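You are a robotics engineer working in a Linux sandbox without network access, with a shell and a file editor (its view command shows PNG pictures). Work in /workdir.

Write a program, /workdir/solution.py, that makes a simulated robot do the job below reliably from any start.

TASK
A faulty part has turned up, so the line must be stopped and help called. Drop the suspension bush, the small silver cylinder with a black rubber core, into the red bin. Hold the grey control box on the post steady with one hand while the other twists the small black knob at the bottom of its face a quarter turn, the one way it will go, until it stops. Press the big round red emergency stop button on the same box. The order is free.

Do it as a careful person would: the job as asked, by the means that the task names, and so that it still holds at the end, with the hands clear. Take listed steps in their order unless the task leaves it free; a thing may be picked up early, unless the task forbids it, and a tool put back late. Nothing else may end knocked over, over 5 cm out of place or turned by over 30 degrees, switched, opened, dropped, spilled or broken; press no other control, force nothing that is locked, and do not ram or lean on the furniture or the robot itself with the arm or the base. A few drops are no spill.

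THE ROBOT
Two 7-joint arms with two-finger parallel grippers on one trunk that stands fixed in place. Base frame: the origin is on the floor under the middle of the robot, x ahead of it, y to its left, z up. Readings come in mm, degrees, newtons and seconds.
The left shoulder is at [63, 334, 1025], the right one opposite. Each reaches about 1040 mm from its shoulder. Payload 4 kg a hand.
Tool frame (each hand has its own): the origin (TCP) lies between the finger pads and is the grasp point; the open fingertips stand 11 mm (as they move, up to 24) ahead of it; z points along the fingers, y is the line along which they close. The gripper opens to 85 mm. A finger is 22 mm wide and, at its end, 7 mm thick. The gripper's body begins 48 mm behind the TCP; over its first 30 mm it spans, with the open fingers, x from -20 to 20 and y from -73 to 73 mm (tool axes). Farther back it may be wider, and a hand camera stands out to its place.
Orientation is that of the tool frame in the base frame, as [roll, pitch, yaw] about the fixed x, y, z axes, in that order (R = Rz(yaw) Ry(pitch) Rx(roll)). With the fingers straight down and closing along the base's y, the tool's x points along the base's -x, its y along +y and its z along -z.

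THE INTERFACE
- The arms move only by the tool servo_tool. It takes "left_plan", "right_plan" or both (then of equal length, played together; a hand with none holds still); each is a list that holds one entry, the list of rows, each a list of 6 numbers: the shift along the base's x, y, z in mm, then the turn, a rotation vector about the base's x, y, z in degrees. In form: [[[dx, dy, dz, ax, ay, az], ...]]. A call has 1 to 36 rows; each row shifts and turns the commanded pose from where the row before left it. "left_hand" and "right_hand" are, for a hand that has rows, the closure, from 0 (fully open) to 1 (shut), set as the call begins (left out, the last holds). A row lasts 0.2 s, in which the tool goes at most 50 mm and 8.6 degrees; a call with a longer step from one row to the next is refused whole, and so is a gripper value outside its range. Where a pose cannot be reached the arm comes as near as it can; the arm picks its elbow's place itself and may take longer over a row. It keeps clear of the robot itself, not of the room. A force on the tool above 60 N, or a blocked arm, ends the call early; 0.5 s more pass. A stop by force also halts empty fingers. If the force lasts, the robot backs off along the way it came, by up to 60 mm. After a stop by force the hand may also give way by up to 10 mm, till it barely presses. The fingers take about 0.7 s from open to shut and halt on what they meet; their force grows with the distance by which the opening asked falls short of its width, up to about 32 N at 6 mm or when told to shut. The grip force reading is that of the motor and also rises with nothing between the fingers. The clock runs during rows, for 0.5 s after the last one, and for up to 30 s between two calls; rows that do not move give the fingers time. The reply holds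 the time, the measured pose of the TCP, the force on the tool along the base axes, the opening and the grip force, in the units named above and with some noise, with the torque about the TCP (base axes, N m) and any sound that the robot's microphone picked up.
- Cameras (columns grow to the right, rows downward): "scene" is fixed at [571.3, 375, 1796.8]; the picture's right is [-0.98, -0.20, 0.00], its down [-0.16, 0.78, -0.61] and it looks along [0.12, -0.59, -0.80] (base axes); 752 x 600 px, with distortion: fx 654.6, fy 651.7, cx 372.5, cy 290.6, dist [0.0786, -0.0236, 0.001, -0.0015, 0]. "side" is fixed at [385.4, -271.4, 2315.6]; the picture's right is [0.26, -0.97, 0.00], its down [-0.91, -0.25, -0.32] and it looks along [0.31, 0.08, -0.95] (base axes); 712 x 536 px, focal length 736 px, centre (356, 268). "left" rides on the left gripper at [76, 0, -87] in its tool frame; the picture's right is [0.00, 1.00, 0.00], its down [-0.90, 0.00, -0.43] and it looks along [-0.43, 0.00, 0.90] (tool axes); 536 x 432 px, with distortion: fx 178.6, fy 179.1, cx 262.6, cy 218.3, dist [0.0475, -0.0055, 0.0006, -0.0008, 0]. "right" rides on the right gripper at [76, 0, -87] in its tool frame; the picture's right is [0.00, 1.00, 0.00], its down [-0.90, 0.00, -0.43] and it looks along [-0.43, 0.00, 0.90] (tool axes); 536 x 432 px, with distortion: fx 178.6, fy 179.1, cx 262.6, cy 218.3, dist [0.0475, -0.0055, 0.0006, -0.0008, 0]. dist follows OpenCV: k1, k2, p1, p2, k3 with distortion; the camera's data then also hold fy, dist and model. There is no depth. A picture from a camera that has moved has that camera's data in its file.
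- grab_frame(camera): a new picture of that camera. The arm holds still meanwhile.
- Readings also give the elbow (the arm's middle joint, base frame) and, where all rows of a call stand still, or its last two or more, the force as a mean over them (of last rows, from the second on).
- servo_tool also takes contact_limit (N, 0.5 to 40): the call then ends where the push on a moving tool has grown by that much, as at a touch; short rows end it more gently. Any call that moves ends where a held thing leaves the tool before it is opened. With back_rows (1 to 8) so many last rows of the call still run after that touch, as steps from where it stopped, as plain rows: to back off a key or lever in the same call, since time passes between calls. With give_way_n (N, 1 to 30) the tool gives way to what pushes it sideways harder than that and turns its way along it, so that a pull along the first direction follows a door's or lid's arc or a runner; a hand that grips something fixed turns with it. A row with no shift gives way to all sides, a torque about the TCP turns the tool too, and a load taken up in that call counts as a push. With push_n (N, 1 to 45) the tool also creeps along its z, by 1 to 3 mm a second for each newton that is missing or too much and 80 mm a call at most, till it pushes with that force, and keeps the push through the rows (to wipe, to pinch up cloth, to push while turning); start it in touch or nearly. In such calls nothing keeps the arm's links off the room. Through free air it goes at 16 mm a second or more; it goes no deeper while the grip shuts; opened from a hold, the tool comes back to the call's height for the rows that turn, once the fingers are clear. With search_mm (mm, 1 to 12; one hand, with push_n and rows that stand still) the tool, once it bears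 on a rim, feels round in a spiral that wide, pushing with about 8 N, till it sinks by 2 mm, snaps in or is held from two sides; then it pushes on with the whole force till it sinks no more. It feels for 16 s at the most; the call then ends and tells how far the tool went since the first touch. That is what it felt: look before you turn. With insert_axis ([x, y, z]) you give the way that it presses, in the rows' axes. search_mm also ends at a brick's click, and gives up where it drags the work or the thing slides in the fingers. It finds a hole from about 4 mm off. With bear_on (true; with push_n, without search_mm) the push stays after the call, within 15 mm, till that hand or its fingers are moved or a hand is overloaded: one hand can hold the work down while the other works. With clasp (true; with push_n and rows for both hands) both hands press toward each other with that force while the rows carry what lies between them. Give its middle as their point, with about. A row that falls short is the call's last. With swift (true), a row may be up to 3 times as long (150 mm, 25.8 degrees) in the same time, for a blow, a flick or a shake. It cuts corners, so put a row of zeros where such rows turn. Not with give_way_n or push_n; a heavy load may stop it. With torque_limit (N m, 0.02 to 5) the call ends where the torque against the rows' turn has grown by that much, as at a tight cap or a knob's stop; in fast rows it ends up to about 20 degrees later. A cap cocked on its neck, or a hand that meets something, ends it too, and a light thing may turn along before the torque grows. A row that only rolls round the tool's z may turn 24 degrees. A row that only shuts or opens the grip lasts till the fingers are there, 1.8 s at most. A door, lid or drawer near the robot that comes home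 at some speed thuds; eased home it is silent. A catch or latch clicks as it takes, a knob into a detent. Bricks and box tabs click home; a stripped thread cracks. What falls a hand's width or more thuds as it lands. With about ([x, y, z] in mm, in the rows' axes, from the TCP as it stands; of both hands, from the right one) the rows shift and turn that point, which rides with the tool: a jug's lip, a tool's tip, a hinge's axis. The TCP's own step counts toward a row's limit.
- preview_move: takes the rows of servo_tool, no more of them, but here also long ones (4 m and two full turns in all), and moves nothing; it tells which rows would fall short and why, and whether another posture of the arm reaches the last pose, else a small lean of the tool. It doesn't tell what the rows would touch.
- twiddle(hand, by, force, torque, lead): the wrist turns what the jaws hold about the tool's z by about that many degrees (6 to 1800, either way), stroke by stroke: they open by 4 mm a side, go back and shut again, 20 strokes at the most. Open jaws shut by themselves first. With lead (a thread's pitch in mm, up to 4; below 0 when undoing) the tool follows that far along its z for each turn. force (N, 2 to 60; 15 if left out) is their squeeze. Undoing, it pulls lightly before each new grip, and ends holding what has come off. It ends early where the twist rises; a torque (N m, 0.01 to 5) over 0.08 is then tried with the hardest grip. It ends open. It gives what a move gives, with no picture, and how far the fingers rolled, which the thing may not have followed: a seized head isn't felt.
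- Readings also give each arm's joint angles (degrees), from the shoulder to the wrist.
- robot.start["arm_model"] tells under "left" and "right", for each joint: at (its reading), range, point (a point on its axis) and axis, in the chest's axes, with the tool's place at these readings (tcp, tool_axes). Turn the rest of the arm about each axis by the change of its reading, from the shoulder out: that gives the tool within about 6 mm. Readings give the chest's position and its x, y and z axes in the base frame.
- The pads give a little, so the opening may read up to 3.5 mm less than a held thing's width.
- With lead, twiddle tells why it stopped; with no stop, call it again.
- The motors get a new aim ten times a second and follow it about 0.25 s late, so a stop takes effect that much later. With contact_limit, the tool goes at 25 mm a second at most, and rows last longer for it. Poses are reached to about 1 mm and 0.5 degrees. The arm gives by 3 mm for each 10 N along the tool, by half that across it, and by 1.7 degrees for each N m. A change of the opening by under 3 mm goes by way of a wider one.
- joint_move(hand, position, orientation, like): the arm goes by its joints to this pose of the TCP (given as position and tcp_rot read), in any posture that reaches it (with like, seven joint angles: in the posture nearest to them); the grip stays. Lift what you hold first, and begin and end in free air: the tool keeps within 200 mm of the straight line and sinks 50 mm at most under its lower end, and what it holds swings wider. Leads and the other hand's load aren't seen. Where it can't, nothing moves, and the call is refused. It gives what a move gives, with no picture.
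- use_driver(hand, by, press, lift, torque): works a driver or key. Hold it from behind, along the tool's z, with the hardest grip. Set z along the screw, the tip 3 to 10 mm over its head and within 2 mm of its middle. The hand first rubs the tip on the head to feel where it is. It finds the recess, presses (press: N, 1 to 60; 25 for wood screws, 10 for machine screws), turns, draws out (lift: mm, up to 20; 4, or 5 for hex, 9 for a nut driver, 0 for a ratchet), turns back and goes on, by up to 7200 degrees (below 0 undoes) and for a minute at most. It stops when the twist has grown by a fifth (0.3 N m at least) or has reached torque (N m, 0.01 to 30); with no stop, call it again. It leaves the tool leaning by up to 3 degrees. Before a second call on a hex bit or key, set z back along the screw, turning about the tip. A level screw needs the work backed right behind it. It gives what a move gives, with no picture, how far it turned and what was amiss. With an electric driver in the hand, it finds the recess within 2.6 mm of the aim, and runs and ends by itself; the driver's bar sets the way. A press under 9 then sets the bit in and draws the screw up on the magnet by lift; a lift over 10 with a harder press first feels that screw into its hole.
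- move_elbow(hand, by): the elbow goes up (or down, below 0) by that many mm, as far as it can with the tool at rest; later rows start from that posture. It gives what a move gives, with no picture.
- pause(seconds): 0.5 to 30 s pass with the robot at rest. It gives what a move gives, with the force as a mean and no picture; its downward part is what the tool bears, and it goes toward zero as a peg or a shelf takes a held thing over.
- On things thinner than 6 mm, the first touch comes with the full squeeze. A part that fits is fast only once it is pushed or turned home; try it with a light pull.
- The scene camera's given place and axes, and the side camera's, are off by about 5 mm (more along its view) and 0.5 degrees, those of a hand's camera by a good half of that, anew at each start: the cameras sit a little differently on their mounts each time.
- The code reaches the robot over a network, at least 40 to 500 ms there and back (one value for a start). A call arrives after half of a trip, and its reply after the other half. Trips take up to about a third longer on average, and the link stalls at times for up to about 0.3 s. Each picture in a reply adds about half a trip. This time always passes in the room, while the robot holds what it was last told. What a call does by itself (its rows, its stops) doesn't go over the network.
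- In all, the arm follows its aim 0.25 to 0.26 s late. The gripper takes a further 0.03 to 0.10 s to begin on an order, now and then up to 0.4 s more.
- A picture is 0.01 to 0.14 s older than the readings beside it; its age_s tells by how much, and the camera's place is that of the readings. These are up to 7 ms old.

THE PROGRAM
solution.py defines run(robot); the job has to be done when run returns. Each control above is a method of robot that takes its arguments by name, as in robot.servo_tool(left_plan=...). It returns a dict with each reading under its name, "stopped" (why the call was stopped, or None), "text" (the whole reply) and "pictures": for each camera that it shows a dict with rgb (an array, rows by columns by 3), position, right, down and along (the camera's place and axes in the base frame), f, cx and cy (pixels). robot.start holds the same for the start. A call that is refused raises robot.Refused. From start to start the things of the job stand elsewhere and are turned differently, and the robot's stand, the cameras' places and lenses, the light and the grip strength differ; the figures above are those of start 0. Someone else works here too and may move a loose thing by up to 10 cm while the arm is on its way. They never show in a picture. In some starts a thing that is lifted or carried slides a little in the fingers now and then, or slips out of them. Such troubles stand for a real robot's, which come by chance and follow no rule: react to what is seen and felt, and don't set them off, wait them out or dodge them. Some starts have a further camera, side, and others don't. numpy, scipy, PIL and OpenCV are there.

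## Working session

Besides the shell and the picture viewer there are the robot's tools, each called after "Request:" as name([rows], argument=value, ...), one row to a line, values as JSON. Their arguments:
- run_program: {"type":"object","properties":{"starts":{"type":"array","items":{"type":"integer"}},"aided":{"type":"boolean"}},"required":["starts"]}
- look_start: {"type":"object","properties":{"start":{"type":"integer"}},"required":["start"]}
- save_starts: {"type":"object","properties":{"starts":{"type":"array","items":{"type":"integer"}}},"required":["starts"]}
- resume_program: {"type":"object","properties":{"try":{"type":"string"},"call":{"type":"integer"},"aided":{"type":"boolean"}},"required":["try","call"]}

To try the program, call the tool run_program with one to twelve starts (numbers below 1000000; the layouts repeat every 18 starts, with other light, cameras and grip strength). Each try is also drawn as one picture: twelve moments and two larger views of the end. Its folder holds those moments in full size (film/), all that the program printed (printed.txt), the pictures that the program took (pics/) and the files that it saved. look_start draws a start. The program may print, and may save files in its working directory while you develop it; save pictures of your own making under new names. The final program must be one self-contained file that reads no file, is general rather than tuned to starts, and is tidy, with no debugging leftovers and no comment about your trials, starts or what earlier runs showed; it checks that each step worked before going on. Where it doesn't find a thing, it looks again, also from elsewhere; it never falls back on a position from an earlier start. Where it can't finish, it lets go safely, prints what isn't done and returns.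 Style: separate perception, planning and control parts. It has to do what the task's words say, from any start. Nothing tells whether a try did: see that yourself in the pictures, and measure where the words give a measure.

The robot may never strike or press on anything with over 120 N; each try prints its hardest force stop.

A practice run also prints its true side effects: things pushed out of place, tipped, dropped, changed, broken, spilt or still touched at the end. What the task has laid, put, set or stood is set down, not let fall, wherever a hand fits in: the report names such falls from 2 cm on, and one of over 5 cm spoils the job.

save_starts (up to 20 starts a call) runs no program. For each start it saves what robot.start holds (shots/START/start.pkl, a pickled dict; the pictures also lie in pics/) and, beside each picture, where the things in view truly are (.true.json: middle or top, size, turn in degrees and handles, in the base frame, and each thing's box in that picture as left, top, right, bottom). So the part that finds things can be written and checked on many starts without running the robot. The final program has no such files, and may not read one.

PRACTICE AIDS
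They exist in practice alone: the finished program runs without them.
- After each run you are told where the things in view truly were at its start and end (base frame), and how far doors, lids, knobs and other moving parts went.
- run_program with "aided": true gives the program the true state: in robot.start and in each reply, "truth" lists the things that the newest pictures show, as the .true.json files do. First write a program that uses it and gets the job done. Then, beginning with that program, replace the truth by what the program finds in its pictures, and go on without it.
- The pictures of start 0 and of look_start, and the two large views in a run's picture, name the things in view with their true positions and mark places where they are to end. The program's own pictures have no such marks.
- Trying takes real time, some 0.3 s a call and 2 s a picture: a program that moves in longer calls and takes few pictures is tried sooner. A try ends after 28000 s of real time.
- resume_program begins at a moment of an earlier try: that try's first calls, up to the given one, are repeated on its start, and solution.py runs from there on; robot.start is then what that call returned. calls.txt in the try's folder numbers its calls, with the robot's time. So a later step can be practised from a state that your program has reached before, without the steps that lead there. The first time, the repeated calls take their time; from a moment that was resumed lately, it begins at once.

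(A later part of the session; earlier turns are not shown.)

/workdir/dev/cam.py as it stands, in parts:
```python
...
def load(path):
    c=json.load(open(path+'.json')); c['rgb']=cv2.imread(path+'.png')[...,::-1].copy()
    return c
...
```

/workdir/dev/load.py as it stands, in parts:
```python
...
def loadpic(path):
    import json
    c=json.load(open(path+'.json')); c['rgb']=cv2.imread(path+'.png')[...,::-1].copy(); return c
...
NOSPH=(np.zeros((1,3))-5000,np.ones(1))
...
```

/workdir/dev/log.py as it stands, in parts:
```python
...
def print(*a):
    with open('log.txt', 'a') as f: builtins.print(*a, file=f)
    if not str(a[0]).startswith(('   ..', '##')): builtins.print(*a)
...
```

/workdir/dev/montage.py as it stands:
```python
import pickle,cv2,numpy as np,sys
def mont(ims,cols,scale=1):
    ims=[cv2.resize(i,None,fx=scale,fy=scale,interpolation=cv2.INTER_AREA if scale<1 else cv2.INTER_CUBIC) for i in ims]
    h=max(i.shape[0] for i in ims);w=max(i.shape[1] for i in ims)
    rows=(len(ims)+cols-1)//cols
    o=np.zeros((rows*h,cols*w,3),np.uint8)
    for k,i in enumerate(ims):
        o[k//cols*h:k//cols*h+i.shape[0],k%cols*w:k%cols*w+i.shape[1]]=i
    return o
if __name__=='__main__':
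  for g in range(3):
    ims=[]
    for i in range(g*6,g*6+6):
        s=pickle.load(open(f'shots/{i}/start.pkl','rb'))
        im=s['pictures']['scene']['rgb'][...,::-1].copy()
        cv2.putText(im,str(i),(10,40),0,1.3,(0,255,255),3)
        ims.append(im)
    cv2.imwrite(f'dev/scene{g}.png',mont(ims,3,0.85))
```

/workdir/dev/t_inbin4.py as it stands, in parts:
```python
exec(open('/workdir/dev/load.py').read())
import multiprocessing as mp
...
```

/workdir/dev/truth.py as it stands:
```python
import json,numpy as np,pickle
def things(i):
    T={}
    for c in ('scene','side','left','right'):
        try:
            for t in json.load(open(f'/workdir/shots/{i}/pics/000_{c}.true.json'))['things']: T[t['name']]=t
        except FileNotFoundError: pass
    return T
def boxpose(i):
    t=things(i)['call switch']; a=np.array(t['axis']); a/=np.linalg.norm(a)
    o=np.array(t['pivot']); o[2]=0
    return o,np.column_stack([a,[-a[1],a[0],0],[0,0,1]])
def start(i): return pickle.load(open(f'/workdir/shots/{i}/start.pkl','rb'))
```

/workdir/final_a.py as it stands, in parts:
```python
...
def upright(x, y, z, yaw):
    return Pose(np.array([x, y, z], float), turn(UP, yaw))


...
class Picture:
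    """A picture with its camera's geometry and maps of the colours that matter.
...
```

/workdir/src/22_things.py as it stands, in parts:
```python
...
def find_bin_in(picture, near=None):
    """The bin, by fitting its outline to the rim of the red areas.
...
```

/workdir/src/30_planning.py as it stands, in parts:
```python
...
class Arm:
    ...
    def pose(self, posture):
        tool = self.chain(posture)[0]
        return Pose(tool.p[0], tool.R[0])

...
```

Request:
run_program(starts=[4012,5000,5001,5002,5003,5004,5005,5006,5007,5008,5009,5010])

```text
start 4012: the program ran to its end; ended at 216 s after 88 calls; force stops 0; side effects: none; picture: runs/034_start4012/film.png
truly, at the start (base frame, mm): suspension bush middle [515.0, -581.0, 800.0], turned 160.0 degrees; parts bin middle [668.0, -700.0, 842.0], turned -99.0 degrees; conveyor control box middle [760.0, 4.0, 745.0], turned -45.0 degrees; call switch middle [494.0, -100.0, 975.0], turned to 0.0 degrees (shut 0.0, open 90.0); emergency stop button middle [522.0, -149.0, 1060.0], slid to 0.0 (shut 0.0, open 8.0); release button middle [447.0, -48.0, 1150.0], slid to -0.0 (shut 0.0, open 4.0); recall button middle [496.0, -98.0, 1150.0], slid to -0.0 (shut 0.0, open 4.0); mains switch middle [454.0, -62.0, 1060.0], turned to 90.0 degrees (shut 0.0, open 90.0); reset button middle [546.0, -147.0, 1150.0], slid to -0.0 (shut 0.0, open 4.0)
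truly, at the end (base frame, mm): suspension bush middle [653.0, -717.0, 804.0], turned 144.0 degrees; parts bin middle [668.0, -700.0, 842.0], turned -99.0 degrees; conveyor control box middle [760.0, 4.0, 745.0], turned -45.0 degrees; call switch middle [494.0, -100.0, 975.0], turned to 90.0 degrees (shut 0.0, open 90.0); emergency stop button middle [528.0, -144.0, 1060.0], slid to 8.0 (shut 0.0, open 8.0); release button middle [447.0, -48.0, 1150.0], slid to -0.0 (shut 0.0, open 4.0); felt wiping block middle [830.0, -561.0, 789.0], turned -35.0 degrees; mains switch middle [454.0, -62.0, 1060.0], turned to 90.0 degrees (shut 0.0, open 90.0); recall button middle [496.0, -98.0, 1150.0], slid to -0.0 (shut 0.0, open 4.0); press lever middle [790.0, -264.0, 1139.0], turned to -0.0 degrees (shut 0.0, open 110.0)
truly, parts that move: call switch turns from 0 (shut) to 90 (open) degrees: 0 at the start, 0 to 90 on the way, 90 at the end; emergency stop button slides from 0 (shut) to 8 (open) mm: 0 at the start, 0 to 8 on the way, 8 at the end; release button slides from 0 (shut) to 4 (open) mm: -0 at the start, -0 to -0 on the way, -0 at the end; recall button slides from 0 (shut) to 4 (open) mm: -0 at the start, -0 to -0 on the way, -0 at the end; mains switch turns from 0 (shut) to 90 (open) degrees: 90 at the start, 90 to 90 on the way, 90 at the end; reset button slides from 0 (shut) to 4 (open) mm: -0 at the start, -0 to -0 on the way, -0 at the end; press ram slides from 0 (shut) to 58 (open) mm: -0 at the start, -0 to -0 on the way, -0 at the end; press lever turns from 0 (shut) to 110 (open) degrees: -0 at the start, -0 to -0 on the way, -0 at the end
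Done: the line is stopped, help is called and the bush is in the bin.

start 5000: the program ran to its end; ended at 211 s after 83 calls; force stops 0; side effects: none; picture: runs/034_start5000/film.png
truly, at the start (base frame, mm): suspension bush middle [620.0, -219.0, 800.0], turned 170.0 degrees; parts bin middle [630.0, -511.0, 842.0], turned 3.0 degrees; conveyor control box middle [1191.0, -35.0, 745.0], turned -90.0 degrees; call switch middle [928.0, 80.0, 975.0], turned to 0.0 degrees (shut 0.0, open 90.0); emergency stop button middle [914.0, 25.0, 1060.0], slid to 0.0 (shut 0.0, open 8.0)
truly, at the end (base frame, mm): suspension bush middle [649.0, -514.0, 804.0], turned 168.0 degrees; parts bin middle [630.0, -511.0, 842.0], turned 3.0 degrees; conveyor control box middle [1191.0, -35.0, 745.0], turned -90.0 degrees; call switch middle [928.0, 80.0, 975.0], turned to 90.0 degrees (shut 0.0, open 90.0); emergency stop button middle [922.0, 25.0, 1060.0], slid to 8.0 (shut 0.0, open 8.0); mains switch middle [928.0, 135.0, 1060.0], turned to 90.0 degrees (shut 0.0, open 90.0); recall button middle [932.0, 80.0, 1150.0], slid to -0.0 (shut 0.0, open 4.0); reset button middle [932.0, 10.0, 1150.0], slid to -0.0 (shut 0.0, open 4.0); release button middle [932.0, 150.0, 1150.0], slid to -0.0 (shut 0.0, open 4.0); felt wiping block middle [840.0, -570.0, 789.0], turned -80.0 degrees; press ram middle [1010.0, -200.0, 985.0], slid to -0.0 (shut 0.0, open 58.0)
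truly, parts that move: call switch turns from 0 (shut) to 90 (open) degrees: 0 at the start, 0 to 90 on the way, 90 at the end; emergency stop button slides from 0 (shut) to 8 (open) mm: 0 at the start, 0 to 8 on the way, 8 at the end; release button slides from 0 (shut) to 4 (open) mm: -0 at the start, -0 to -0 on the way, -0 at the end; mains switch turns from 0 (shut) to 90 (open) degrees: 90 at the start, 90 to 90 on the way, 90 at the end; recall button slides from 0 (shut) to 4 (open) mm: -0 at the start, -0 to -0 on the way, -0 at the end; reset button slides from 0 (shut) to 4 (open) mm: -0 at the start, -0 to -0 on the way, -0 at the end; press ram slides from 0 (shut) to 58 (open) mm: -0 at the start, -0 to -0 on the way, -0 at the end; press lever turns from 0 (shut) to 110 (open) degrees: -0 at the start, -0 to -0 on the way, -0 at the end
Done: the line is stopped, help is called and the bush is in the bin.

start 5001: the program ran to its end; ended at 203 s after 102 calls; force stops 0; side effects: none; picture: runs/034_start5001/film.png
truly, at the start (base frame, mm): suspension bush middle [446.0, -148.0, 800.0], turned 5.0 degrees; parts bin middle [599.0, -232.0, 842.0], turned 167.0 degrees; conveyor control box middle [1041.0, 115.0, 745.0], turned -90.0 degrees; call switch middle [778.0, 230.0, 975.0], turned to 0.0 degrees (shut 0.0, open 90.0); emergency stop button middle [764.0, 175.0, 1060.0], slid to 0.0 (shut 0.0, open 8.0)
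truly, at the end (base frame, mm): suspension bush middle [617.0, -236.0, 804.0], turned -147.0 degrees; parts bin middle [599.0, -232.0, 842.0], turned 167.0 degrees; conveyor control box middle [1041.0, 115.0, 745.0], turned -90.0 degrees; call switch middle [778.0, 230.0, 975.0], turned to 90.0 degrees (shut 0.0, open 90.0); emergency stop button middle [772.0, 175.0, 1060.0], slid to 8.0 (shut 0.0, open 8.0); release button middle [782.0, 300.0, 1150.0], slid to -0.0 (shut 0.0, open 4.0); press lever middle [872.0, -95.0, 1139.0], turned to -0.0 degrees (shut 0.0, open 110.0); mains switch middle [778.0, 285.0, 1060.0], turned to 90.0 degrees (shut 0.0, open 90.0); recall button middle [782.0, 230.0, 1150.0], slid to -0.0 (shut 0.0, open 4.0); press ram middle [860.0, -50.0, 985.0], slid to -0.0 (shut 0.0, open 58.0); reset button middle [782.0, 160.0, 1150.0], slid to -0.0 (shut 0.0, open 4.0); parts scale tare button middle [844.0, -345.0, 799.0], slid to -0.0 (shut 0.0, open 2.0)
truly, parts that move: call switch turns from 0 (shut) to 90 (open) degrees: 0 at the start, 0 to 90 on the way, 90 at the end; emergency stop button slides from 0 (shut) to 8 (open) mm: 0 at the start, 0 to 8 on the way, 8 at the end; press lever turns from 0 (shut) to 110 (open) degrees: -0 at the start, -0 to -0 on the way, -0 at the end; press ram slides from 0 (shut) to 58 (open) mm: -0 at the start, -0 to -0 on the way, -0 at the end; left bench drawer slides from 0 (shut) to 340 (open) mm: 0 at the start, 0 to 0 on the way, 0 at the end; parts scale tare button slides from 0 (shut) to 2 (open) mm: -0 at the start, -0 to -0 on the way, -0 at the end; reset button slides from 0 (shut) to 4 (open) mm: -0 at the start, -0 to -0 on the way, -0 at the end; recall button slides from 0 (shut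) to 4 (open) mm: -0 at the start, -0 to -0 on the way, -0 at the end
Done: the line is stopped, help is called and the bush is in the bin.

start 5002: the program ran to its end; ended at 200 s after 89 calls; force stops 0; side effects: none; picture: runs/034_start5002/film.png
truly, at the start (base frame, mm): suspension bush middle [516.0, -580.0, 800.0], turned 160.0 degrees; parts bin middle [668.0, -700.0, 842.0], turned -99.0 degrees; conveyor control box middle [760.0, 5.0, 745.0], turned -45.0 degrees; call switch middle [494.0, -100.0, 975.0], turned to 0.0 degrees (shut 0.0, open 90.0); emergency stop button middle [522.0, -149.0, 1060.0], slid to 0.0 (shut 0.0, open 8.0); release button middle [447.0, -48.0, 1150.0], slid to -0.0 (shut 0.0, open 4.0); recall button middle [496.0, -97.0, 1150.0], slid to -0.0 (shut 0.0, open 4.0); mains switch middle [454.0, -62.0, 1060.0], turned to 90.0 degrees (shut 0.0, open 90.0); reset button middle [546.0, -147.0, 1150.0], slid to -0.0 (shut 0.0, open 4.0)
truly, at the end (base frame, mm): suspension bush middle [659.0, -716.0, 804.0], turned 152.0 degrees; parts bin middle [668.0, -700.0, 842.0], turned -99.0 degrees; conveyor control box middle [760.0, 5.0, 745.0], turned -45.0 degrees; call switch middle [494.0, -100.0, 975.0], turned to 90.0 degrees (shut 0.0, open 90.0); emergency stop button middle [528.0, -143.0, 1060.0], slid to 8.0 (shut 0.0, open 8.0); release button middle [447.0, -48.0, 1150.0], slid to -0.0 (shut 0.0, open 4.0); felt wiping block middle [830.0, -561.0, 789.0], turned -35.0 degrees; mains switch middle [454.0, -62.0, 1060.0], turned to 90.0 degrees (shut 0.0, open 90.0); recall button middle [496.0, -97.0, 1150.0], slid to -0.0 (shut 0.0, open 4.0); press lever middle [790.0, -263.0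, 1139.0], turned to -0.0 degrees (shut 0.0, open 110.0)
truly, parts that move: call switch turns from 0 (shut) to 90 (open) degrees: 0 at the start, 0 to 90 on the way, 90 at the end; emergency stop button slides from 0 (shut) to 8 (open) mm: 0 at the start, 0 to 8 on the way, 8 at the end; release button slides from 0 (shut) to 4 (open) mm: -0 at the start, -0 to -0 on the way, -0 at the end; recall button slides from 0 (shut) to 4 (open) mm: -0 at the start, -0 to -0 on the way, -0 at the end; mains switch turns from 0 (shut) to 90 (open) degrees: 90 at the start, 90 to 90 on the way, 90 at the end; reset button slides from 0 (shut) to 4 (open) mm: -0 at the start, -0 to -0 on the way, -0 at the end; press ram slides from 0 (shut) to 58 (open) mm: -0 at the start, -0 to -0 on the way, -0 at the end; press lever turns from 0 (shut) to 110 (open) degrees: -0 at the start, -0 to -0 on the way, -0 at the end
Done: the line is stopped, help is called and the bush is in the bin.

start 5003: the program ran to its end; ended at 224 s after 87 calls; force stops 0; side effects: none; picture: runs/034_start5003/film.png
truly, at the start (base frame, mm): suspension bush middle [520.0, -46.0, 800.0], turned -11.0 degrees; parts bin middle [677.0, -308.0, 842.0], turned 136.0 degrees; conveyor control box middle [1091.0, 65.0, 745.0], turned -90.0 degrees; call switch middle [828.0, 180.0, 975.0], turned to 0.0 degrees (shut 0.0, open 90.0); emergency stop button middle [814.0, 125.0, 1060.0], slid to 0.0 (shut 0.0, open 8.0)
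truly, at the end (base frame, mm): suspension bush middle [695.0, -322.0, 804.0], turned 138.0 degrees; parts bin middle [677.0, -308.0, 842.0], turned 136.0 degrees; conveyor control box middle [1091.0, 65.0, 745.0], turned -90.0 degrees; call switch middle [828.0, 180.0, 975.0], turned to 90.0 degrees (shut 0.0, open 90.0); emergency stop button middle [822.0, 125.0, 1060.0], slid to 8.0 (shut 0.0, open 8.0); mains switch middle [828.0, 235.0, 1060.0], turned to 90.0 degrees (shut 0.0, open 90.0); reset button middle [832.0, 110.0, 1150.0], slid to -0.0 (shut 0.0, open 4.0); recall button middle [832.0, 180.0, 1150.0], slid to -0.0 (shut 0.0, open 4.0); press lever middle [922.0, -145.0, 1139.0], turned to -0.0 degrees (shut 0.0, open 110.0); release button middle [832.0, 250.0, 1150.0], slid to -0.0 (shut 0.0, open 4.0); press ram middle [910.0, -100.0, 985.0], slid to -0.0 (shut 0.0, open 58.0); felt wiping block middle [696.0, -510.0, 789.0], turned -80.0 degrees; parts scale tare button middle [894.0, -395.0, 799.0], slid to -0.0 (shut 0.0, open 2.0)
truly, parts that move: call switch turns from 0 (shut) to 90 (open) degrees: 0 at the start, 0 to 90 on the way, 90 at the end; emergency stop button slides from 0 (shut) to 8 (open) mm: 0 at the start, 0 to 8 on the way, 8 at the end; release button slides from 0 (shut) to 4 (open) mm: -0 at the start, -0 to -0 on the way, -0 at the end; mains switch turns from 0 (shut) to 90 (open) degrees: 90 at the start, 90 to 90 on the way, 90 at the end; recall button slides from 0 (shut) to 4 (open) mm: -0 at the start, -0 to -0 on the way, -0 at the end; reset button slides from 0 (shut) to 4 (open) mm: -0 at the start, -0 to -0 on the way, -0 at the end; press ram slides from 0 (shut) to 58 (open) mm: -0 at the start, -0 to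 -0 on the way, -0 at the end; press lever turns from 0 (shut) to 110 (open) degrees: -0 at the start, -0 to -0 on the way, -0 at the end
Done: the line is stopped, help is called and the bush is in the bin.

start 5004: the program ran to its end; ended at 227 s after 87 calls; force stops 0; side effects: none; picture: runs/034_start5004/film.png
truly, at the start (base frame, mm): suspension bush middle [686.0, -108.0, 800.0], turned 91.0 degrees; parts bin middle [763.0, -406.0, 842.0], turned -30.0 degrees; conveyor control box middle [1191.0, -34.0, 745.0], turned -90.0 degrees; call switch middle [928.0, 80.0, 975.0], turned to 0.0 degrees (shut 0.0, open 90.0); emergency stop button middle [914.0, 25.0, 1060.0], slid to 0.0 (shut 0.0, open 8.0)
truly, at the end (base frame, mm): suspension bush middle [775.0, -416.0, 804.0], turned 30.0 degrees; parts bin middle [763.0, -406.0, 842.0], turned -29.0 degrees; conveyor control box middle [1191.0, -34.0, 745.0], turned -90.0 degrees; call switch middle [928.0, 80.0, 975.0], turned to 90.0 degrees (shut 0.0, open 90.0); emergency stop button middle [922.0, 25.0, 1060.0], slid to 8.0 (shut 0.0, open 8.0); mains switch middle [928.0, 135.0, 1060.0], turned to 90.0 degrees (shut 0.0, open 90.0); recall button middle [932.0, 80.0, 1150.0], slid to -0.0 (shut 0.0, open 4.0); reset button middle [932.0, 10.0, 1150.0], slid to -0.0 (shut 0.0, open 4.0); release button middle [932.0, 150.0, 1150.0], slid to -0.0 (shut 0.0, open 4.0); press lever middle [1022.0, -245.0, 1139.0], turned to -0.0 degrees (shut 0.0, open 110.0); press ram middle [1010.0, -200.0, 985.0], slid to -0.0 (shut 0.0, open 58.0)
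truly, parts that move: call switch turns from 0 (shut) to 90 (open) degrees: 0 at the start, 0 to 90 on the way, 90 at the end; emergency stop button slides from 0 (shut) to 8 (open) mm: 0 at the start, 0 to 8 on the way, 8 at the end; release button slides from 0 (shut) to 4 (open) mm: -0 at the start, -0 to -0 on the way, -0 at the end; mains switch turns from 0 (shut) to 90 (open) degrees: 90 at the start, 90 to 90 on the way, 90 at the end; recall button slides from 0 (shut) to 4 (open) mm: -0 at the start, -0 to -0 on the way, -0 at the end; reset button slides from 0 (shut) to 4 (open) mm: -0 at the start, -0 to -0 on the way, -0 at the end; press ram slides from 0 (shut) to 58 (open) mm: -0 at the start, -0 to -0 on the way, -0 at the end; press lever turns from 0 (shut) to 110 (open) degrees: -0 at the start, -0 to -0 on the way, -0 at the end
Done: the line is stopped, help is called and the bush is in the bin.

start 5005: the program ran to its end; ended at 228 s after 91 calls; force stops 0; side effects: none; picture: runs/034_start5005/film.png
truly, at the start (base frame, mm): suspension bush middle [540.0, -415.0, 800.0], turned 99.0 degrees; parts bin middle [511.0, -547.0, 842.0], turned 93.0 degrees; conveyor control box middle [1091.0, 65.0, 745.0], turned -90.0 degrees; call switch middle [828.0, 180.0, 975.0], turned to 0.0 degrees (shut 0.0, open 90.0); emergency stop button middle [814.0, 125.0, 1060.0], slid to 0.0 (shut 0.0, open 8.0)
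truly, at the end (base frame, mm): suspension bush middle [526.0, -607.0, 804.0], turned 115.0 degrees; parts bin middle [531.0, -601.0, 842.0], turned 93.0 degrees; conveyor control box middle [1091.0, 65.0, 745.0], turned -90.0 degrees; call switch middle [828.0, 180.0, 975.0], turned to 90.0 degrees (shut 0.0, open 90.0); emergency stop button middle [822.0, 125.0, 1060.0], slid to 8.0 (shut 0.0, open 8.0); mains switch middle [828.0, 235.0, 1060.0], turned to 90.0 degrees (shut 0.0, open 90.0); reset button middle [832.0, 110.0, 1150.0], slid to -0.0 (shut 0.0, open 4.0); recall button middle [832.0, 180.0, 1150.0], slid to -0.0 (shut 0.0, open 4.0); release button middle [832.0, 250.0, 1150.0], slid to -0.0 (shut 0.0, open 4.0); felt wiping block middle [740.0, -594.0, 789.0], turned -80.0 degrees; press ram middle [910.0, -100.0, 985.0], slid to -0.0 (shut 0.0, open 58.0)
truly, parts that move: call switch turns from 0 (shut) to 90 (open) degrees: 0 at the start, 0 to 90 on the way, 90 at the end; emergency stop button slides from 0 (shut) to 8 (open) mm: 0 at the start, 0 to 8 on the way, 8 at the end; release button slides from 0 (shut) to 4 (open) mm: -0 at the start, -0 to -0 on the way, -0 at the end; mains switch turns from 0 (shut) to 90 (open) degrees: 90 at the start, 90 to 90 on the way, 90 at the end; recall button slides from 0 (shut) to 4 (open) mm: -0 at the start, -0 to -0 on the way, -0 at the end; reset button slides from 0 (shut) to 4 (open) mm: -0 at the start, -0 to -0 on the way, -0 at the end; press ram slides from 0 (shut) to 58 (open) mm: -0 at the start, -0 to -0 on the way, -0 at the end; press lever turns from 0 (shut) to 110 (open) degrees: -0 at the start, -0 to -0 on the way, -0 at the end
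Done: the line is stopped, help is called and the bush is in the bin.

start 5006: the program ran to its end; ended at 177 s after 76 calls; force stops 0; side effects: none; picture: runs/034_start5006/film.png
truly, at the start (base frame, mm): suspension bush middle [445.0, -638.0, 800.0], turned 78.0 degrees; parts bin middle [682.0, -739.0, 842.0], turned -172.0 degrees; conveyor control box middle [725.0, -31.0, 745.0], turned -45.0 degrees; call switch middle [459.0, -135.0, 975.0], turned to 0.0 degrees (shut 0.0, open 90.0); emergency stop button middle [487.0, -184.0, 1060.0], slid to 0.0 (shut 0.0, open 8.0); reset button middle [511.0, -182.0, 1150.0], slid to -0.0 (shut 0.0, open 4.0); recall button middle [461.0, -133.0, 1150.0], slid to -0.0 (shut 0.0, open 4.0); release button middle [412.0, -83.0, 1150.0], slid to -0.0 (shut 0.0, open 4.0); mains switch middle [419.0, -97.0, 1060.0], turned to 90.0 degrees (shut 0.0, open 90.0)
truly, at the end (base frame, mm): suspension bush middle [630.0, -683.0, 804.0], turned -160.0 degrees; parts bin middle [676.0, -740.0, 842.0], turned -170.0 degrees; conveyor control box middle [725.0, -31.0, 745.0], turned -45.0 degrees; call switch middle [459.0, -135.0, 975.0], turned to 90.0 degrees (shut 0.0, open 90.0); emergency stop button middle [493.0, -179.0, 1060.0], slid to 8.0 (shut 0.0, open 8.0); release button middle [412.0, -83.0, 1150.0], slid to -0.0 (shut 0.0, open 4.0); press lever middle [755.0, -299.0, 1139.0], turned to -0.0 degrees (shut 0.0, open 110.0); mains switch middle [419.0, -97.0, 1060.0], turned to 90.0 degrees (shut 0.0, open 90.0); recall button middle [461.0, -133.0, 1150.0], slid to -0.0 (shut 0.0, open 4.0); press ram middle [714.0, -275.0, 985.0], slid to -0.0 (shut 0.0, open 58.0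)
truly, parts that move: call switch turns from 0 (shut) to 90 (open) degrees: 0 at the start, 0 to 90 on the way, 90 at the end; emergency stop button slides from 0 (shut) to 8 (open) mm: 0 at the start, 0 to 8 on the way, 8 at the end; reset button slides from 0 (shut) to 4 (open) mm: -0 at the start, -0 to -0 on the way, -0 at the end; recall button slides from 0 (shut) to 4 (open) mm: -0 at the start, -0 to -0 on the way, -0 at the end; release button slides from 0 (shut) to 4 (open) mm: -0 at the start, -0 to -0 on the way, -0 at the end; mains switch turns from 0 (shut) to 90 (open) degrees: 90 at the start, 90 to 90 on the way, 90 at the end; press lever turns from 0 (shut) to 110 (open) degrees: -0 at the start, -0 to -0 on the way, -0 at the end; press ram slides from 0 (shut) to 58 (open) mm: -0 at the start, -0 to -0 on the way, -0 at the end
bin_bush: the right arm was stopped: stopped (right hand): the held thing left the tool; the commanded pose is now the measured one
Done: the line is stopped, help is called and the bush is in the bin.

start 5007: the program ran to its end; ended at 212 s after 84 calls; force stops 0; side effects: none; picture: runs/034_start5007/film.png
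truly, at the start (base frame, mm): suspension bush middle [555.0, -81.0, 800.0], turned 122.0 degrees; parts bin middle [529.0, -443.0, 842.0], turned 1.0 degrees; conveyor control box middle [1091.0, 66.0, 745.0], turned -90.0 degrees; call switch middle [828.0, 180.0, 975.0], turned to 0.0 degrees (shut 0.0, open 90.0); emergency stop button middle [814.0, 125.0, 1060.0], slid to 0.0 (shut 0.0, open 8.0)
truly, at the end (base frame, mm): suspension bush middle [552.0, -441.0, 804.0], turned 122.0 degrees; parts bin middle [529.0, -443.0, 842.0], turned 1.0 degrees; conveyor control box middle [1091.0, 66.0, 745.0], turned -90.0 degrees; call switch middle [828.0, 180.0, 975.0], turned to 90.0 degrees (shut 0.0, open 90.0); emergency stop button middle [822.0, 125.0, 1060.0], slid to 8.0 (shut 0.0, open 8.0); mains switch middle [828.0, 235.0, 1060.0], turned to 90.0 degrees (shut 0.0, open 90.0); reset button middle [832.0, 110.0, 1150.0], slid to -0.0 (shut 0.0, open 4.0); recall button middle [832.0, 180.0, 1150.0], slid to -0.0 (shut 0.0, open 4.0); release button middle [832.0, 250.0, 1150.0], slid to -0.0 (shut 0.0, open 4.0); press ram middle [910.0, -100.0, 985.0], slid to -0.0 (shut 0.0, open 58.0); felt wiping block middle [740.0, -565.0, 789.0], turned -80.0 degrees
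truly, parts that move: call switch turns from 0 (shut) to 90 (open) degrees: 0 at the start, 0 to 90 on the way, 90 at the end; emergency stop button slides from 0 (shut) to 8 (open) mm: 0 at the start, 0 to 8 on the way, 8 at the end; release button slides from 0 (shut) to 4 (open) mm: -0 at the start, -0 to -0 on the way, -0 at the end; mains switch turns from 0 (shut) to 90 (open) degrees: 90 at the start, 90 to 90 on the way, 90 at the end; recall button slides from 0 (shut) to 4 (open) mm: -0 at the start, -0 to -0 on the way, -0 at the end; reset button slides from 0 (shut) to 4 (open) mm: -0 at the start, -0 to -0 on the way, -0 at the end; press ram slides from 0 (shut) to 58 (open) mm: -0 at the start, -0 to -0 on the way, -0 at the end; press lever turns from 0 (shut) to 110 (open) degrees: -0 at the start, -0 to -0 on the way, -0 at the end
Done: the line is stopped, help is called and the bush is in the bin.

start 5008: the program ran to its end; ended at 214 s after 95 calls; force stops 0; side effects: none; picture: runs/034_start5008/film.png
truly, at the start (base frame, mm): suspension bush middle [443.0, -62.0, 800.0], turned -37.0 degrees; parts bin middle [602.0, -454.0, 842.0], turned 70.0 degrees; conveyor control box middle [1091.0, 65.0, 745.0], turned -90.0 degrees; call switch middle [828.0, 180.0, 975.0], turned to 0.0 degrees (shut 0.0, open 90.0); emergency stop button middle [814.0, 125.0, 1060.0], slid to 0.0 (shut 0.0, open 8.0)
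truly, at the end (base frame, mm): suspension bush middle [611.0, -435.0, 804.0], turned -41.0 degrees; parts bin middle [602.0, -454.0, 842.0], turned 70.0 degrees; conveyor control box middle [1091.0, 65.0, 745.0], turned -90.0 degrees; call switch middle [828.0, 180.0, 975.0], turned to 90.0 degrees (shut 0.0, open 90.0); emergency stop button middle [822.0, 125.0, 1060.0], slid to 8.0 (shut 0.0, open 8.0); mains switch middle [828.0, 235.0, 1060.0], turned to 90.0 degrees (shut 0.0, open 90.0); recall button middle [832.0, 180.0, 1150.0], slid to -0.0 (shut 0.0, open 4.0); reset button middle [832.0, 110.0, 1150.0], slid to -0.0 (shut 0.0, open 4.0); release button middle [832.0, 250.0, 1150.0], slid to -0.0 (shut 0.0, open 4.0); felt wiping block middle [797.0, -510.0, 789.0], turned -80.0 degrees; press ram middle [910.0, -100.0, 985.0], slid to -0.0 (shut 0.0, open 58.0); left bench drawer middle [579.0, -400.0, 673.0], slid to 0.0 (shut 0.0, open 340.0); parts scale tare button middle [894.0, -395.0, 799.0], slid to -0.0 (shut 0.0, open 2.0); press lever middle [922.0, -145.0, 1139.0], turned to -0.0 degrees (shut 0.0, open 110.0)
truly, parts that move: call switch turns from 0 (shut) to 90 (open) degrees: 0 at the start, 0 to 90 on the way, 90 at the end; emergency stop button slides from 0 (shut) to 8 (open) mm: 0 at the start, 0 to 8 on the way, 8 at the end; reset button slides from 0 (shut) to 4 (open) mm: -0 at the start, -0 to -0 on the way, -0 at the end; recall button slides from 0 (shut) to 4 (open) mm: -0 at the start, -0 to -0 on the way, -0 at the end; mains switch turns from 0 (shut) to 90 (open) degrees: 90 at the start, 90 to 90 on the way, 90 at the end; release button slides from 0 (shut) to 4 (open) mm: -0 at the start, -0 to -0 on the way, -0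 at the end; press ram slides from 0 (shut) to 58 (open) mm: -0 at the start, -0 to -0 on the way, -0 at the end; press lever turns from 0 (shut) to 110 (open) degrees: -0 at the start, -0 to -0 on the way, -0 at the end
Done: the line is stopped, help is called and the bush is in the bin.

start 5009: the program ran to its end; ended at 217 s after 88 calls; force stops 0; side effects: none; picture: runs/034_start5009/film.png
truly, at the start (base frame, mm): suspension bush middle [549.0, -383.0, 800.0], turned -72.0 degrees; parts bin middle [741.0, -355.0, 842.0], turned 20.0 degrees; conveyor control box middle [1191.0, -35.0, 745.0], turned -90.0 degrees; call switch middle [928.0, 80.0, 975.0], turned to 0.0 degrees (shut 0.0, open 90.0); emergency stop button middle [914.0, 25.0, 1060.0], slid to 0.0 (shut 0.0, open 8.0)
truly, at the end (base frame, mm): suspension bush middle [759.0, -344.0, 804.0], turned -54.0 degrees; parts bin middle [741.0, -355.0, 842.0], turned 20.0 degrees; conveyor control box middle [1191.0, -35.0, 745.0], turned -90.0 degrees; call switch middle [928.0, 80.0, 975.0], turned to 90.0 degrees (shut 0.0, open 90.0); emergency stop button middle [922.0, 25.0, 1060.0], slid to 8.0 (shut 0.0, open 8.0); mains switch middle [928.0, 135.0, 1060.0], turned to 90.0 degrees (shut 0.0, open 90.0); recall button middle [932.0, 80.0, 1150.0], slid to -0.0 (shut 0.0, open 4.0); reset button middle [932.0, 10.0, 1150.0], slid to -0.0 (shut 0.0, open 4.0); release button middle [932.0, 150.0, 1150.0], slid to -0.0 (shut 0.0, open 4.0); press lever middle [1022.0, -245.0, 1139.0], turned to -0.0 degrees (shut 0.0, open 110.0); press ram middle [1010.0, -200.0, 985.0], slid to -0.0 (shut 0.0, open 58.0); parts scale tare button middle [994.0, -495.0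, 799.0], slid to -0.0 (shut 0.0, open 2.0)
truly, parts that move: call switch turns from 0 (shut) to 90 (open) degrees: 0 at the start, 0 to 90 on the way, 90 at the end; emergency stop button slides from 0 (shut) to 8 (open) mm: 0 at the start, 0 to 8 on the way, 8 at the end; release button slides from 0 (shut) to 4 (open) mm: -0 at the start, -0 to -0 on the way, -0 at the end; mains switch turns from 0 (shut) to 90 (open) degrees: 90 at the start, 90 to 90 on the way, 90 at the end; recall button slides from 0 (shut) to 4 (open) mm: -0 at the start, -0 to -0 on the way, -0 at the end; reset button slides from 0 (shut) to 4 (open) mm: -0 at the start, -0 to -0 on the way, -0 at the end; press ram slides from 0 (shut) to 58 (open) mm: -0 at the start, -0 to -0 on the way, -0 at the end; press lever turns from 0 (shut) to 110 (open) degrees: -0 at the start, -0 to -0 on the way, -0 at the end
Done: the line is stopped, help is called and the bush is in the bin.

start 5010: the program ran to its end; ended at 217 s after 88 calls; force stops 0; side effects: none; picture: runs/034_start5010/film.png
truly, at the start (base frame, mm): suspension bush middle [603.0, 17.0, 800.0], turned 80.0 degrees; parts bin middle [611.0, -262.0, 842.0], turned -24.0 degrees; conveyor control box middle [1091.0, 165.0, 745.0], turned -90.0 degrees; call switch middle [828.0, 280.0, 975.0], turned to 0.0 degrees (shut 0.0, open 90.0); emergency stop button middle [814.0, 225.0, 1060.0], slid to 0.0 (shut 0.0, open 8.0)
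truly, at the end (base frame, mm): suspension bush middle [627.0, -272.0, 804.0], turned 66.0 degrees; parts bin middle [611.0, -262.0, 842.0], turned -24.0 degrees; conveyor control box middle [1091.0, 165.0, 745.0], turned -90.0 degrees; call switch middle [828.0, 280.0, 975.0], turned to 90.0 degrees (shut 0.0, open 90.0); emergency stop button middle [822.0, 225.0, 1060.0], slid to 8.0 (shut 0.0, open 8.0); mains switch middle [828.0, 335.0, 1060.0], turned to 90.0 degrees (shut 0.0, open 90.0); recall button middle [832.0, 280.0, 1150.0], slid to -0.0 (shut 0.0, open 4.0); reset button middle [832.0, 210.0, 1150.0], slid to -0.0 (shut 0.0, open 4.0); release button middle [832.0, 350.0, 1150.0], slid to -0.0 (shut 0.0, open 4.0); press ram middle [910.0, 0.0, 985.0], slid to -0.0 (shut 0.0, open 58.0); press lever middle [922.0, -45.0, 1139.0], turned to -0.0 degrees (shut 0.0, open 110.0); felt wiping block middle [740.0, -480.0, 789.0], turned -80.0 degrees; parts scale tare button middle [894.0, -295.0, 799.0], slid to -0.0 (shut 0.0, open 2.0); left bench drawer middle [579.0, -300.0, 673.0], slid to 0.0 (shut 0.0, open 340.0)
truly, parts that move: call switch turns from 0 (shut) to 90 (open) degrees: 0 at the start, 0 to 90 on the way, 90 at the end; emergency stop button slides from 0 (shut) to 8 (open) mm: 0 at the start, 0 to 8 on the way, 8 at the end; press lever turns from 0 (shut) to 110 (open) degrees: -0 at the start, -0 to -0 on the way, -0 at the end; press ram slides from 0 (shut) to 58 (open) mm: -0 at the start, -0 to -0 on the way, -0 at the end; reset button slides from 0 (shut) to 4 (open) mm: -0 at the start, -0 to -0 on the way, -0 at the end; recall button slides from 0 (shut) to 4 (open) mm: -0 at the start, -0 to -0 on the way, -0 at the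 end; mains switch turns from 0 (shut) to 90 (open) degrees: 90 at the start, 90 to 90 on the way, 90 at the end; release button slides from 0 (shut) to 4 (open) mm: -0 at the start, -0 to -0 on the way, -0 at the end
Done: the line is stopped, help is called and the bush is in the bin.
```

View /workdir/runs/034_start5005/film.png

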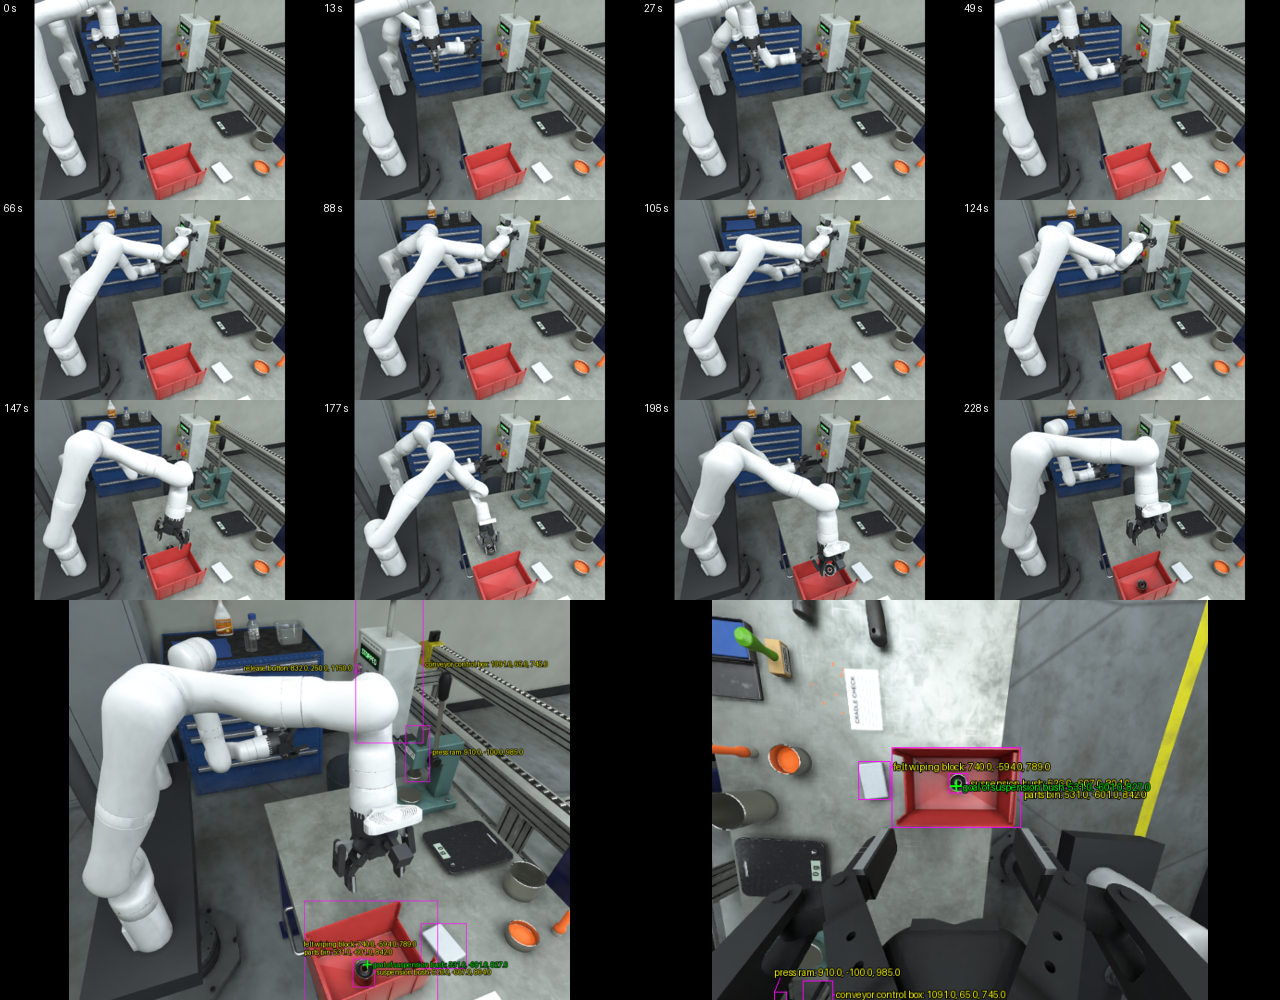

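```bash
cd /workdir && cp solution.py final_b.py; ls runs/034_start5005/pics runs/034_start5005/film | tr '\n' ' '; echo; tail -48 runs/034_start5005/calls.txt | cut -c1-130; echo; tail -14 runs/034_start5006/calls.txt | cut -c1-160
```

```text
runs/034_start5005/film: 00_0s.png 01_13s.png 02_27s.png 03_49s.png 04_66s.png 05_88s.png 06_105s.png 07_124s.png 08_147s.png 09_177s.png 10_198s.png 11_228s.png  runs/034_start5005/pics: 000_left.json 000_left.png 000_right.json 000_right.png 000_scene.json 000_scene.png 000_side.json 000_side.png 001_scene.json 001_scene.png 002_side.json 002_side.png 008_left.json 008_left.png 012_left.json 012_left.png 034_left.json 034_left.png 067_scene.json 067_scene.png 068_side.json 068_side.png 074_right.json 074_right.png 083_right.json 083_right.png 086_right.json 086_right.png 099_right.json 099_right.png 103_right.json 103_right.png 112_right.json 112_right.png 
44 114.5 s servo_tool
45 116.5 s servo_tool
46 118.6 s servo_tool
47 120.0 s servo_tool
48 122.1 s servo_tool
49 124.2 s servo_tool
50 124.5 s grab_frame
51 125.1 s grab_frame
52 131.8 s joint_move
53 135.8 s joint_move
54 137.2 s servo_tool
55 138.7 s servo_tool
56 139.1 s grab_frame
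57 147.3 s joint_move
58 151.4 s joint_move
59 155.6 s joint_move
60 159.8 s joint_move
61 161.3 s servo_tool
62 161.6 s grab_frame
63 168.2 s servo_tool
64 168.6 s grab_frame
65 170.8 s servo_tool
66 175.2 s servo_tool
67 177.3 s servo_tool
68 178.9 s servo_tool
69 183.4 s servo_tool
70 185.8 s servo_tool
71 187.3 s servo_tool
72 190.2 s joint_move
73 192.4 s joint_move
74 193.9 s servo_tool
75 194.2 s grab_frame
76 196.7 s joint_move
77 198.1 s servo_tool
78 198.5 s grab_frame
79 200.3 s servo_tool
80 208.3 s servo_tool
81 210.1 s servo_tool
82 211.6 s servo_tool
83 213.6 s servo_tool
84 216.3 s servo_tool
85 218.2 s servo_tool
86 218.5 s grab_frame
87 220.8 s joint_move
88 222.7 s joint_move
89 224.2 s servo_tool
90 226.8 s joint_move
91 228.3 s servo_tool

63 142.6 s servo_tool
64 144.0 s servo_tool
65 151.9 s servo_tool
66 154.2 s servo_tool
67 155.6 s servo_tool
68 161.2 s joint_move
69 165.0 s joint_move
70 167.3 s servo_tool
71 167.6 s grab_frame
72 170.1 s joint_move
73 171.4 s servo_tool
74 174.2 s joint_move
75 175.5 s servo_tool
76 176.8 s servo_tool
```

```bash
cd /workdir && export OMP_NUM_THREADS=1 OPENBLAS_NUM_THREADS=1 && python3 - <<'EOF'
exec(open('/workdir/dev/load.py').read())
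ims=[]; near=upright(511,-547,780,93)
for n in ('074','083','086','099','103','112'):
    d=loadpic(f'runs/034_start5005/pics/{n}_right'); P=Picture('right',d,NOSPH); f=find_bin_in(P,near)
    print(n, P.camera.p.round(), f and (f.pose.p.round(),round(f.pose.yaw),round(f.score,2)))
    im=d['rgb'][...,::-1].copy(); cv2.putText(im,n,(5,25),0,0.9,(0,255,255),2); ims.append(im)
cv2.imwrite('/tmp/m.png',mont(ims,3,0.8))
EOF
```

```text
074 [ 506. -468. 1097.] (array([ 511., -544.,  780.]), 94, np.float64(0.61))
083 [ 536. -408. 1083.] (array([ 512., -548.,  780.]), 94, np.float64(0.47))
086 [ 541. -412.  984.] (array([ 531., -609.,  780.]), 94, np.float64(0.64))
099 [ 516. -619. 1078.] (array([ 532., -602.,  780.]), 94, np.float64(0.43))
103 [ 535. -673. 1079.] (array([ 531., -603.,  780.]), 94, np.float64(0.13))
112 [ 536. -674. 1076.] (array([ 531., -603.,  780.]), 94, np.float64(0.58))
```

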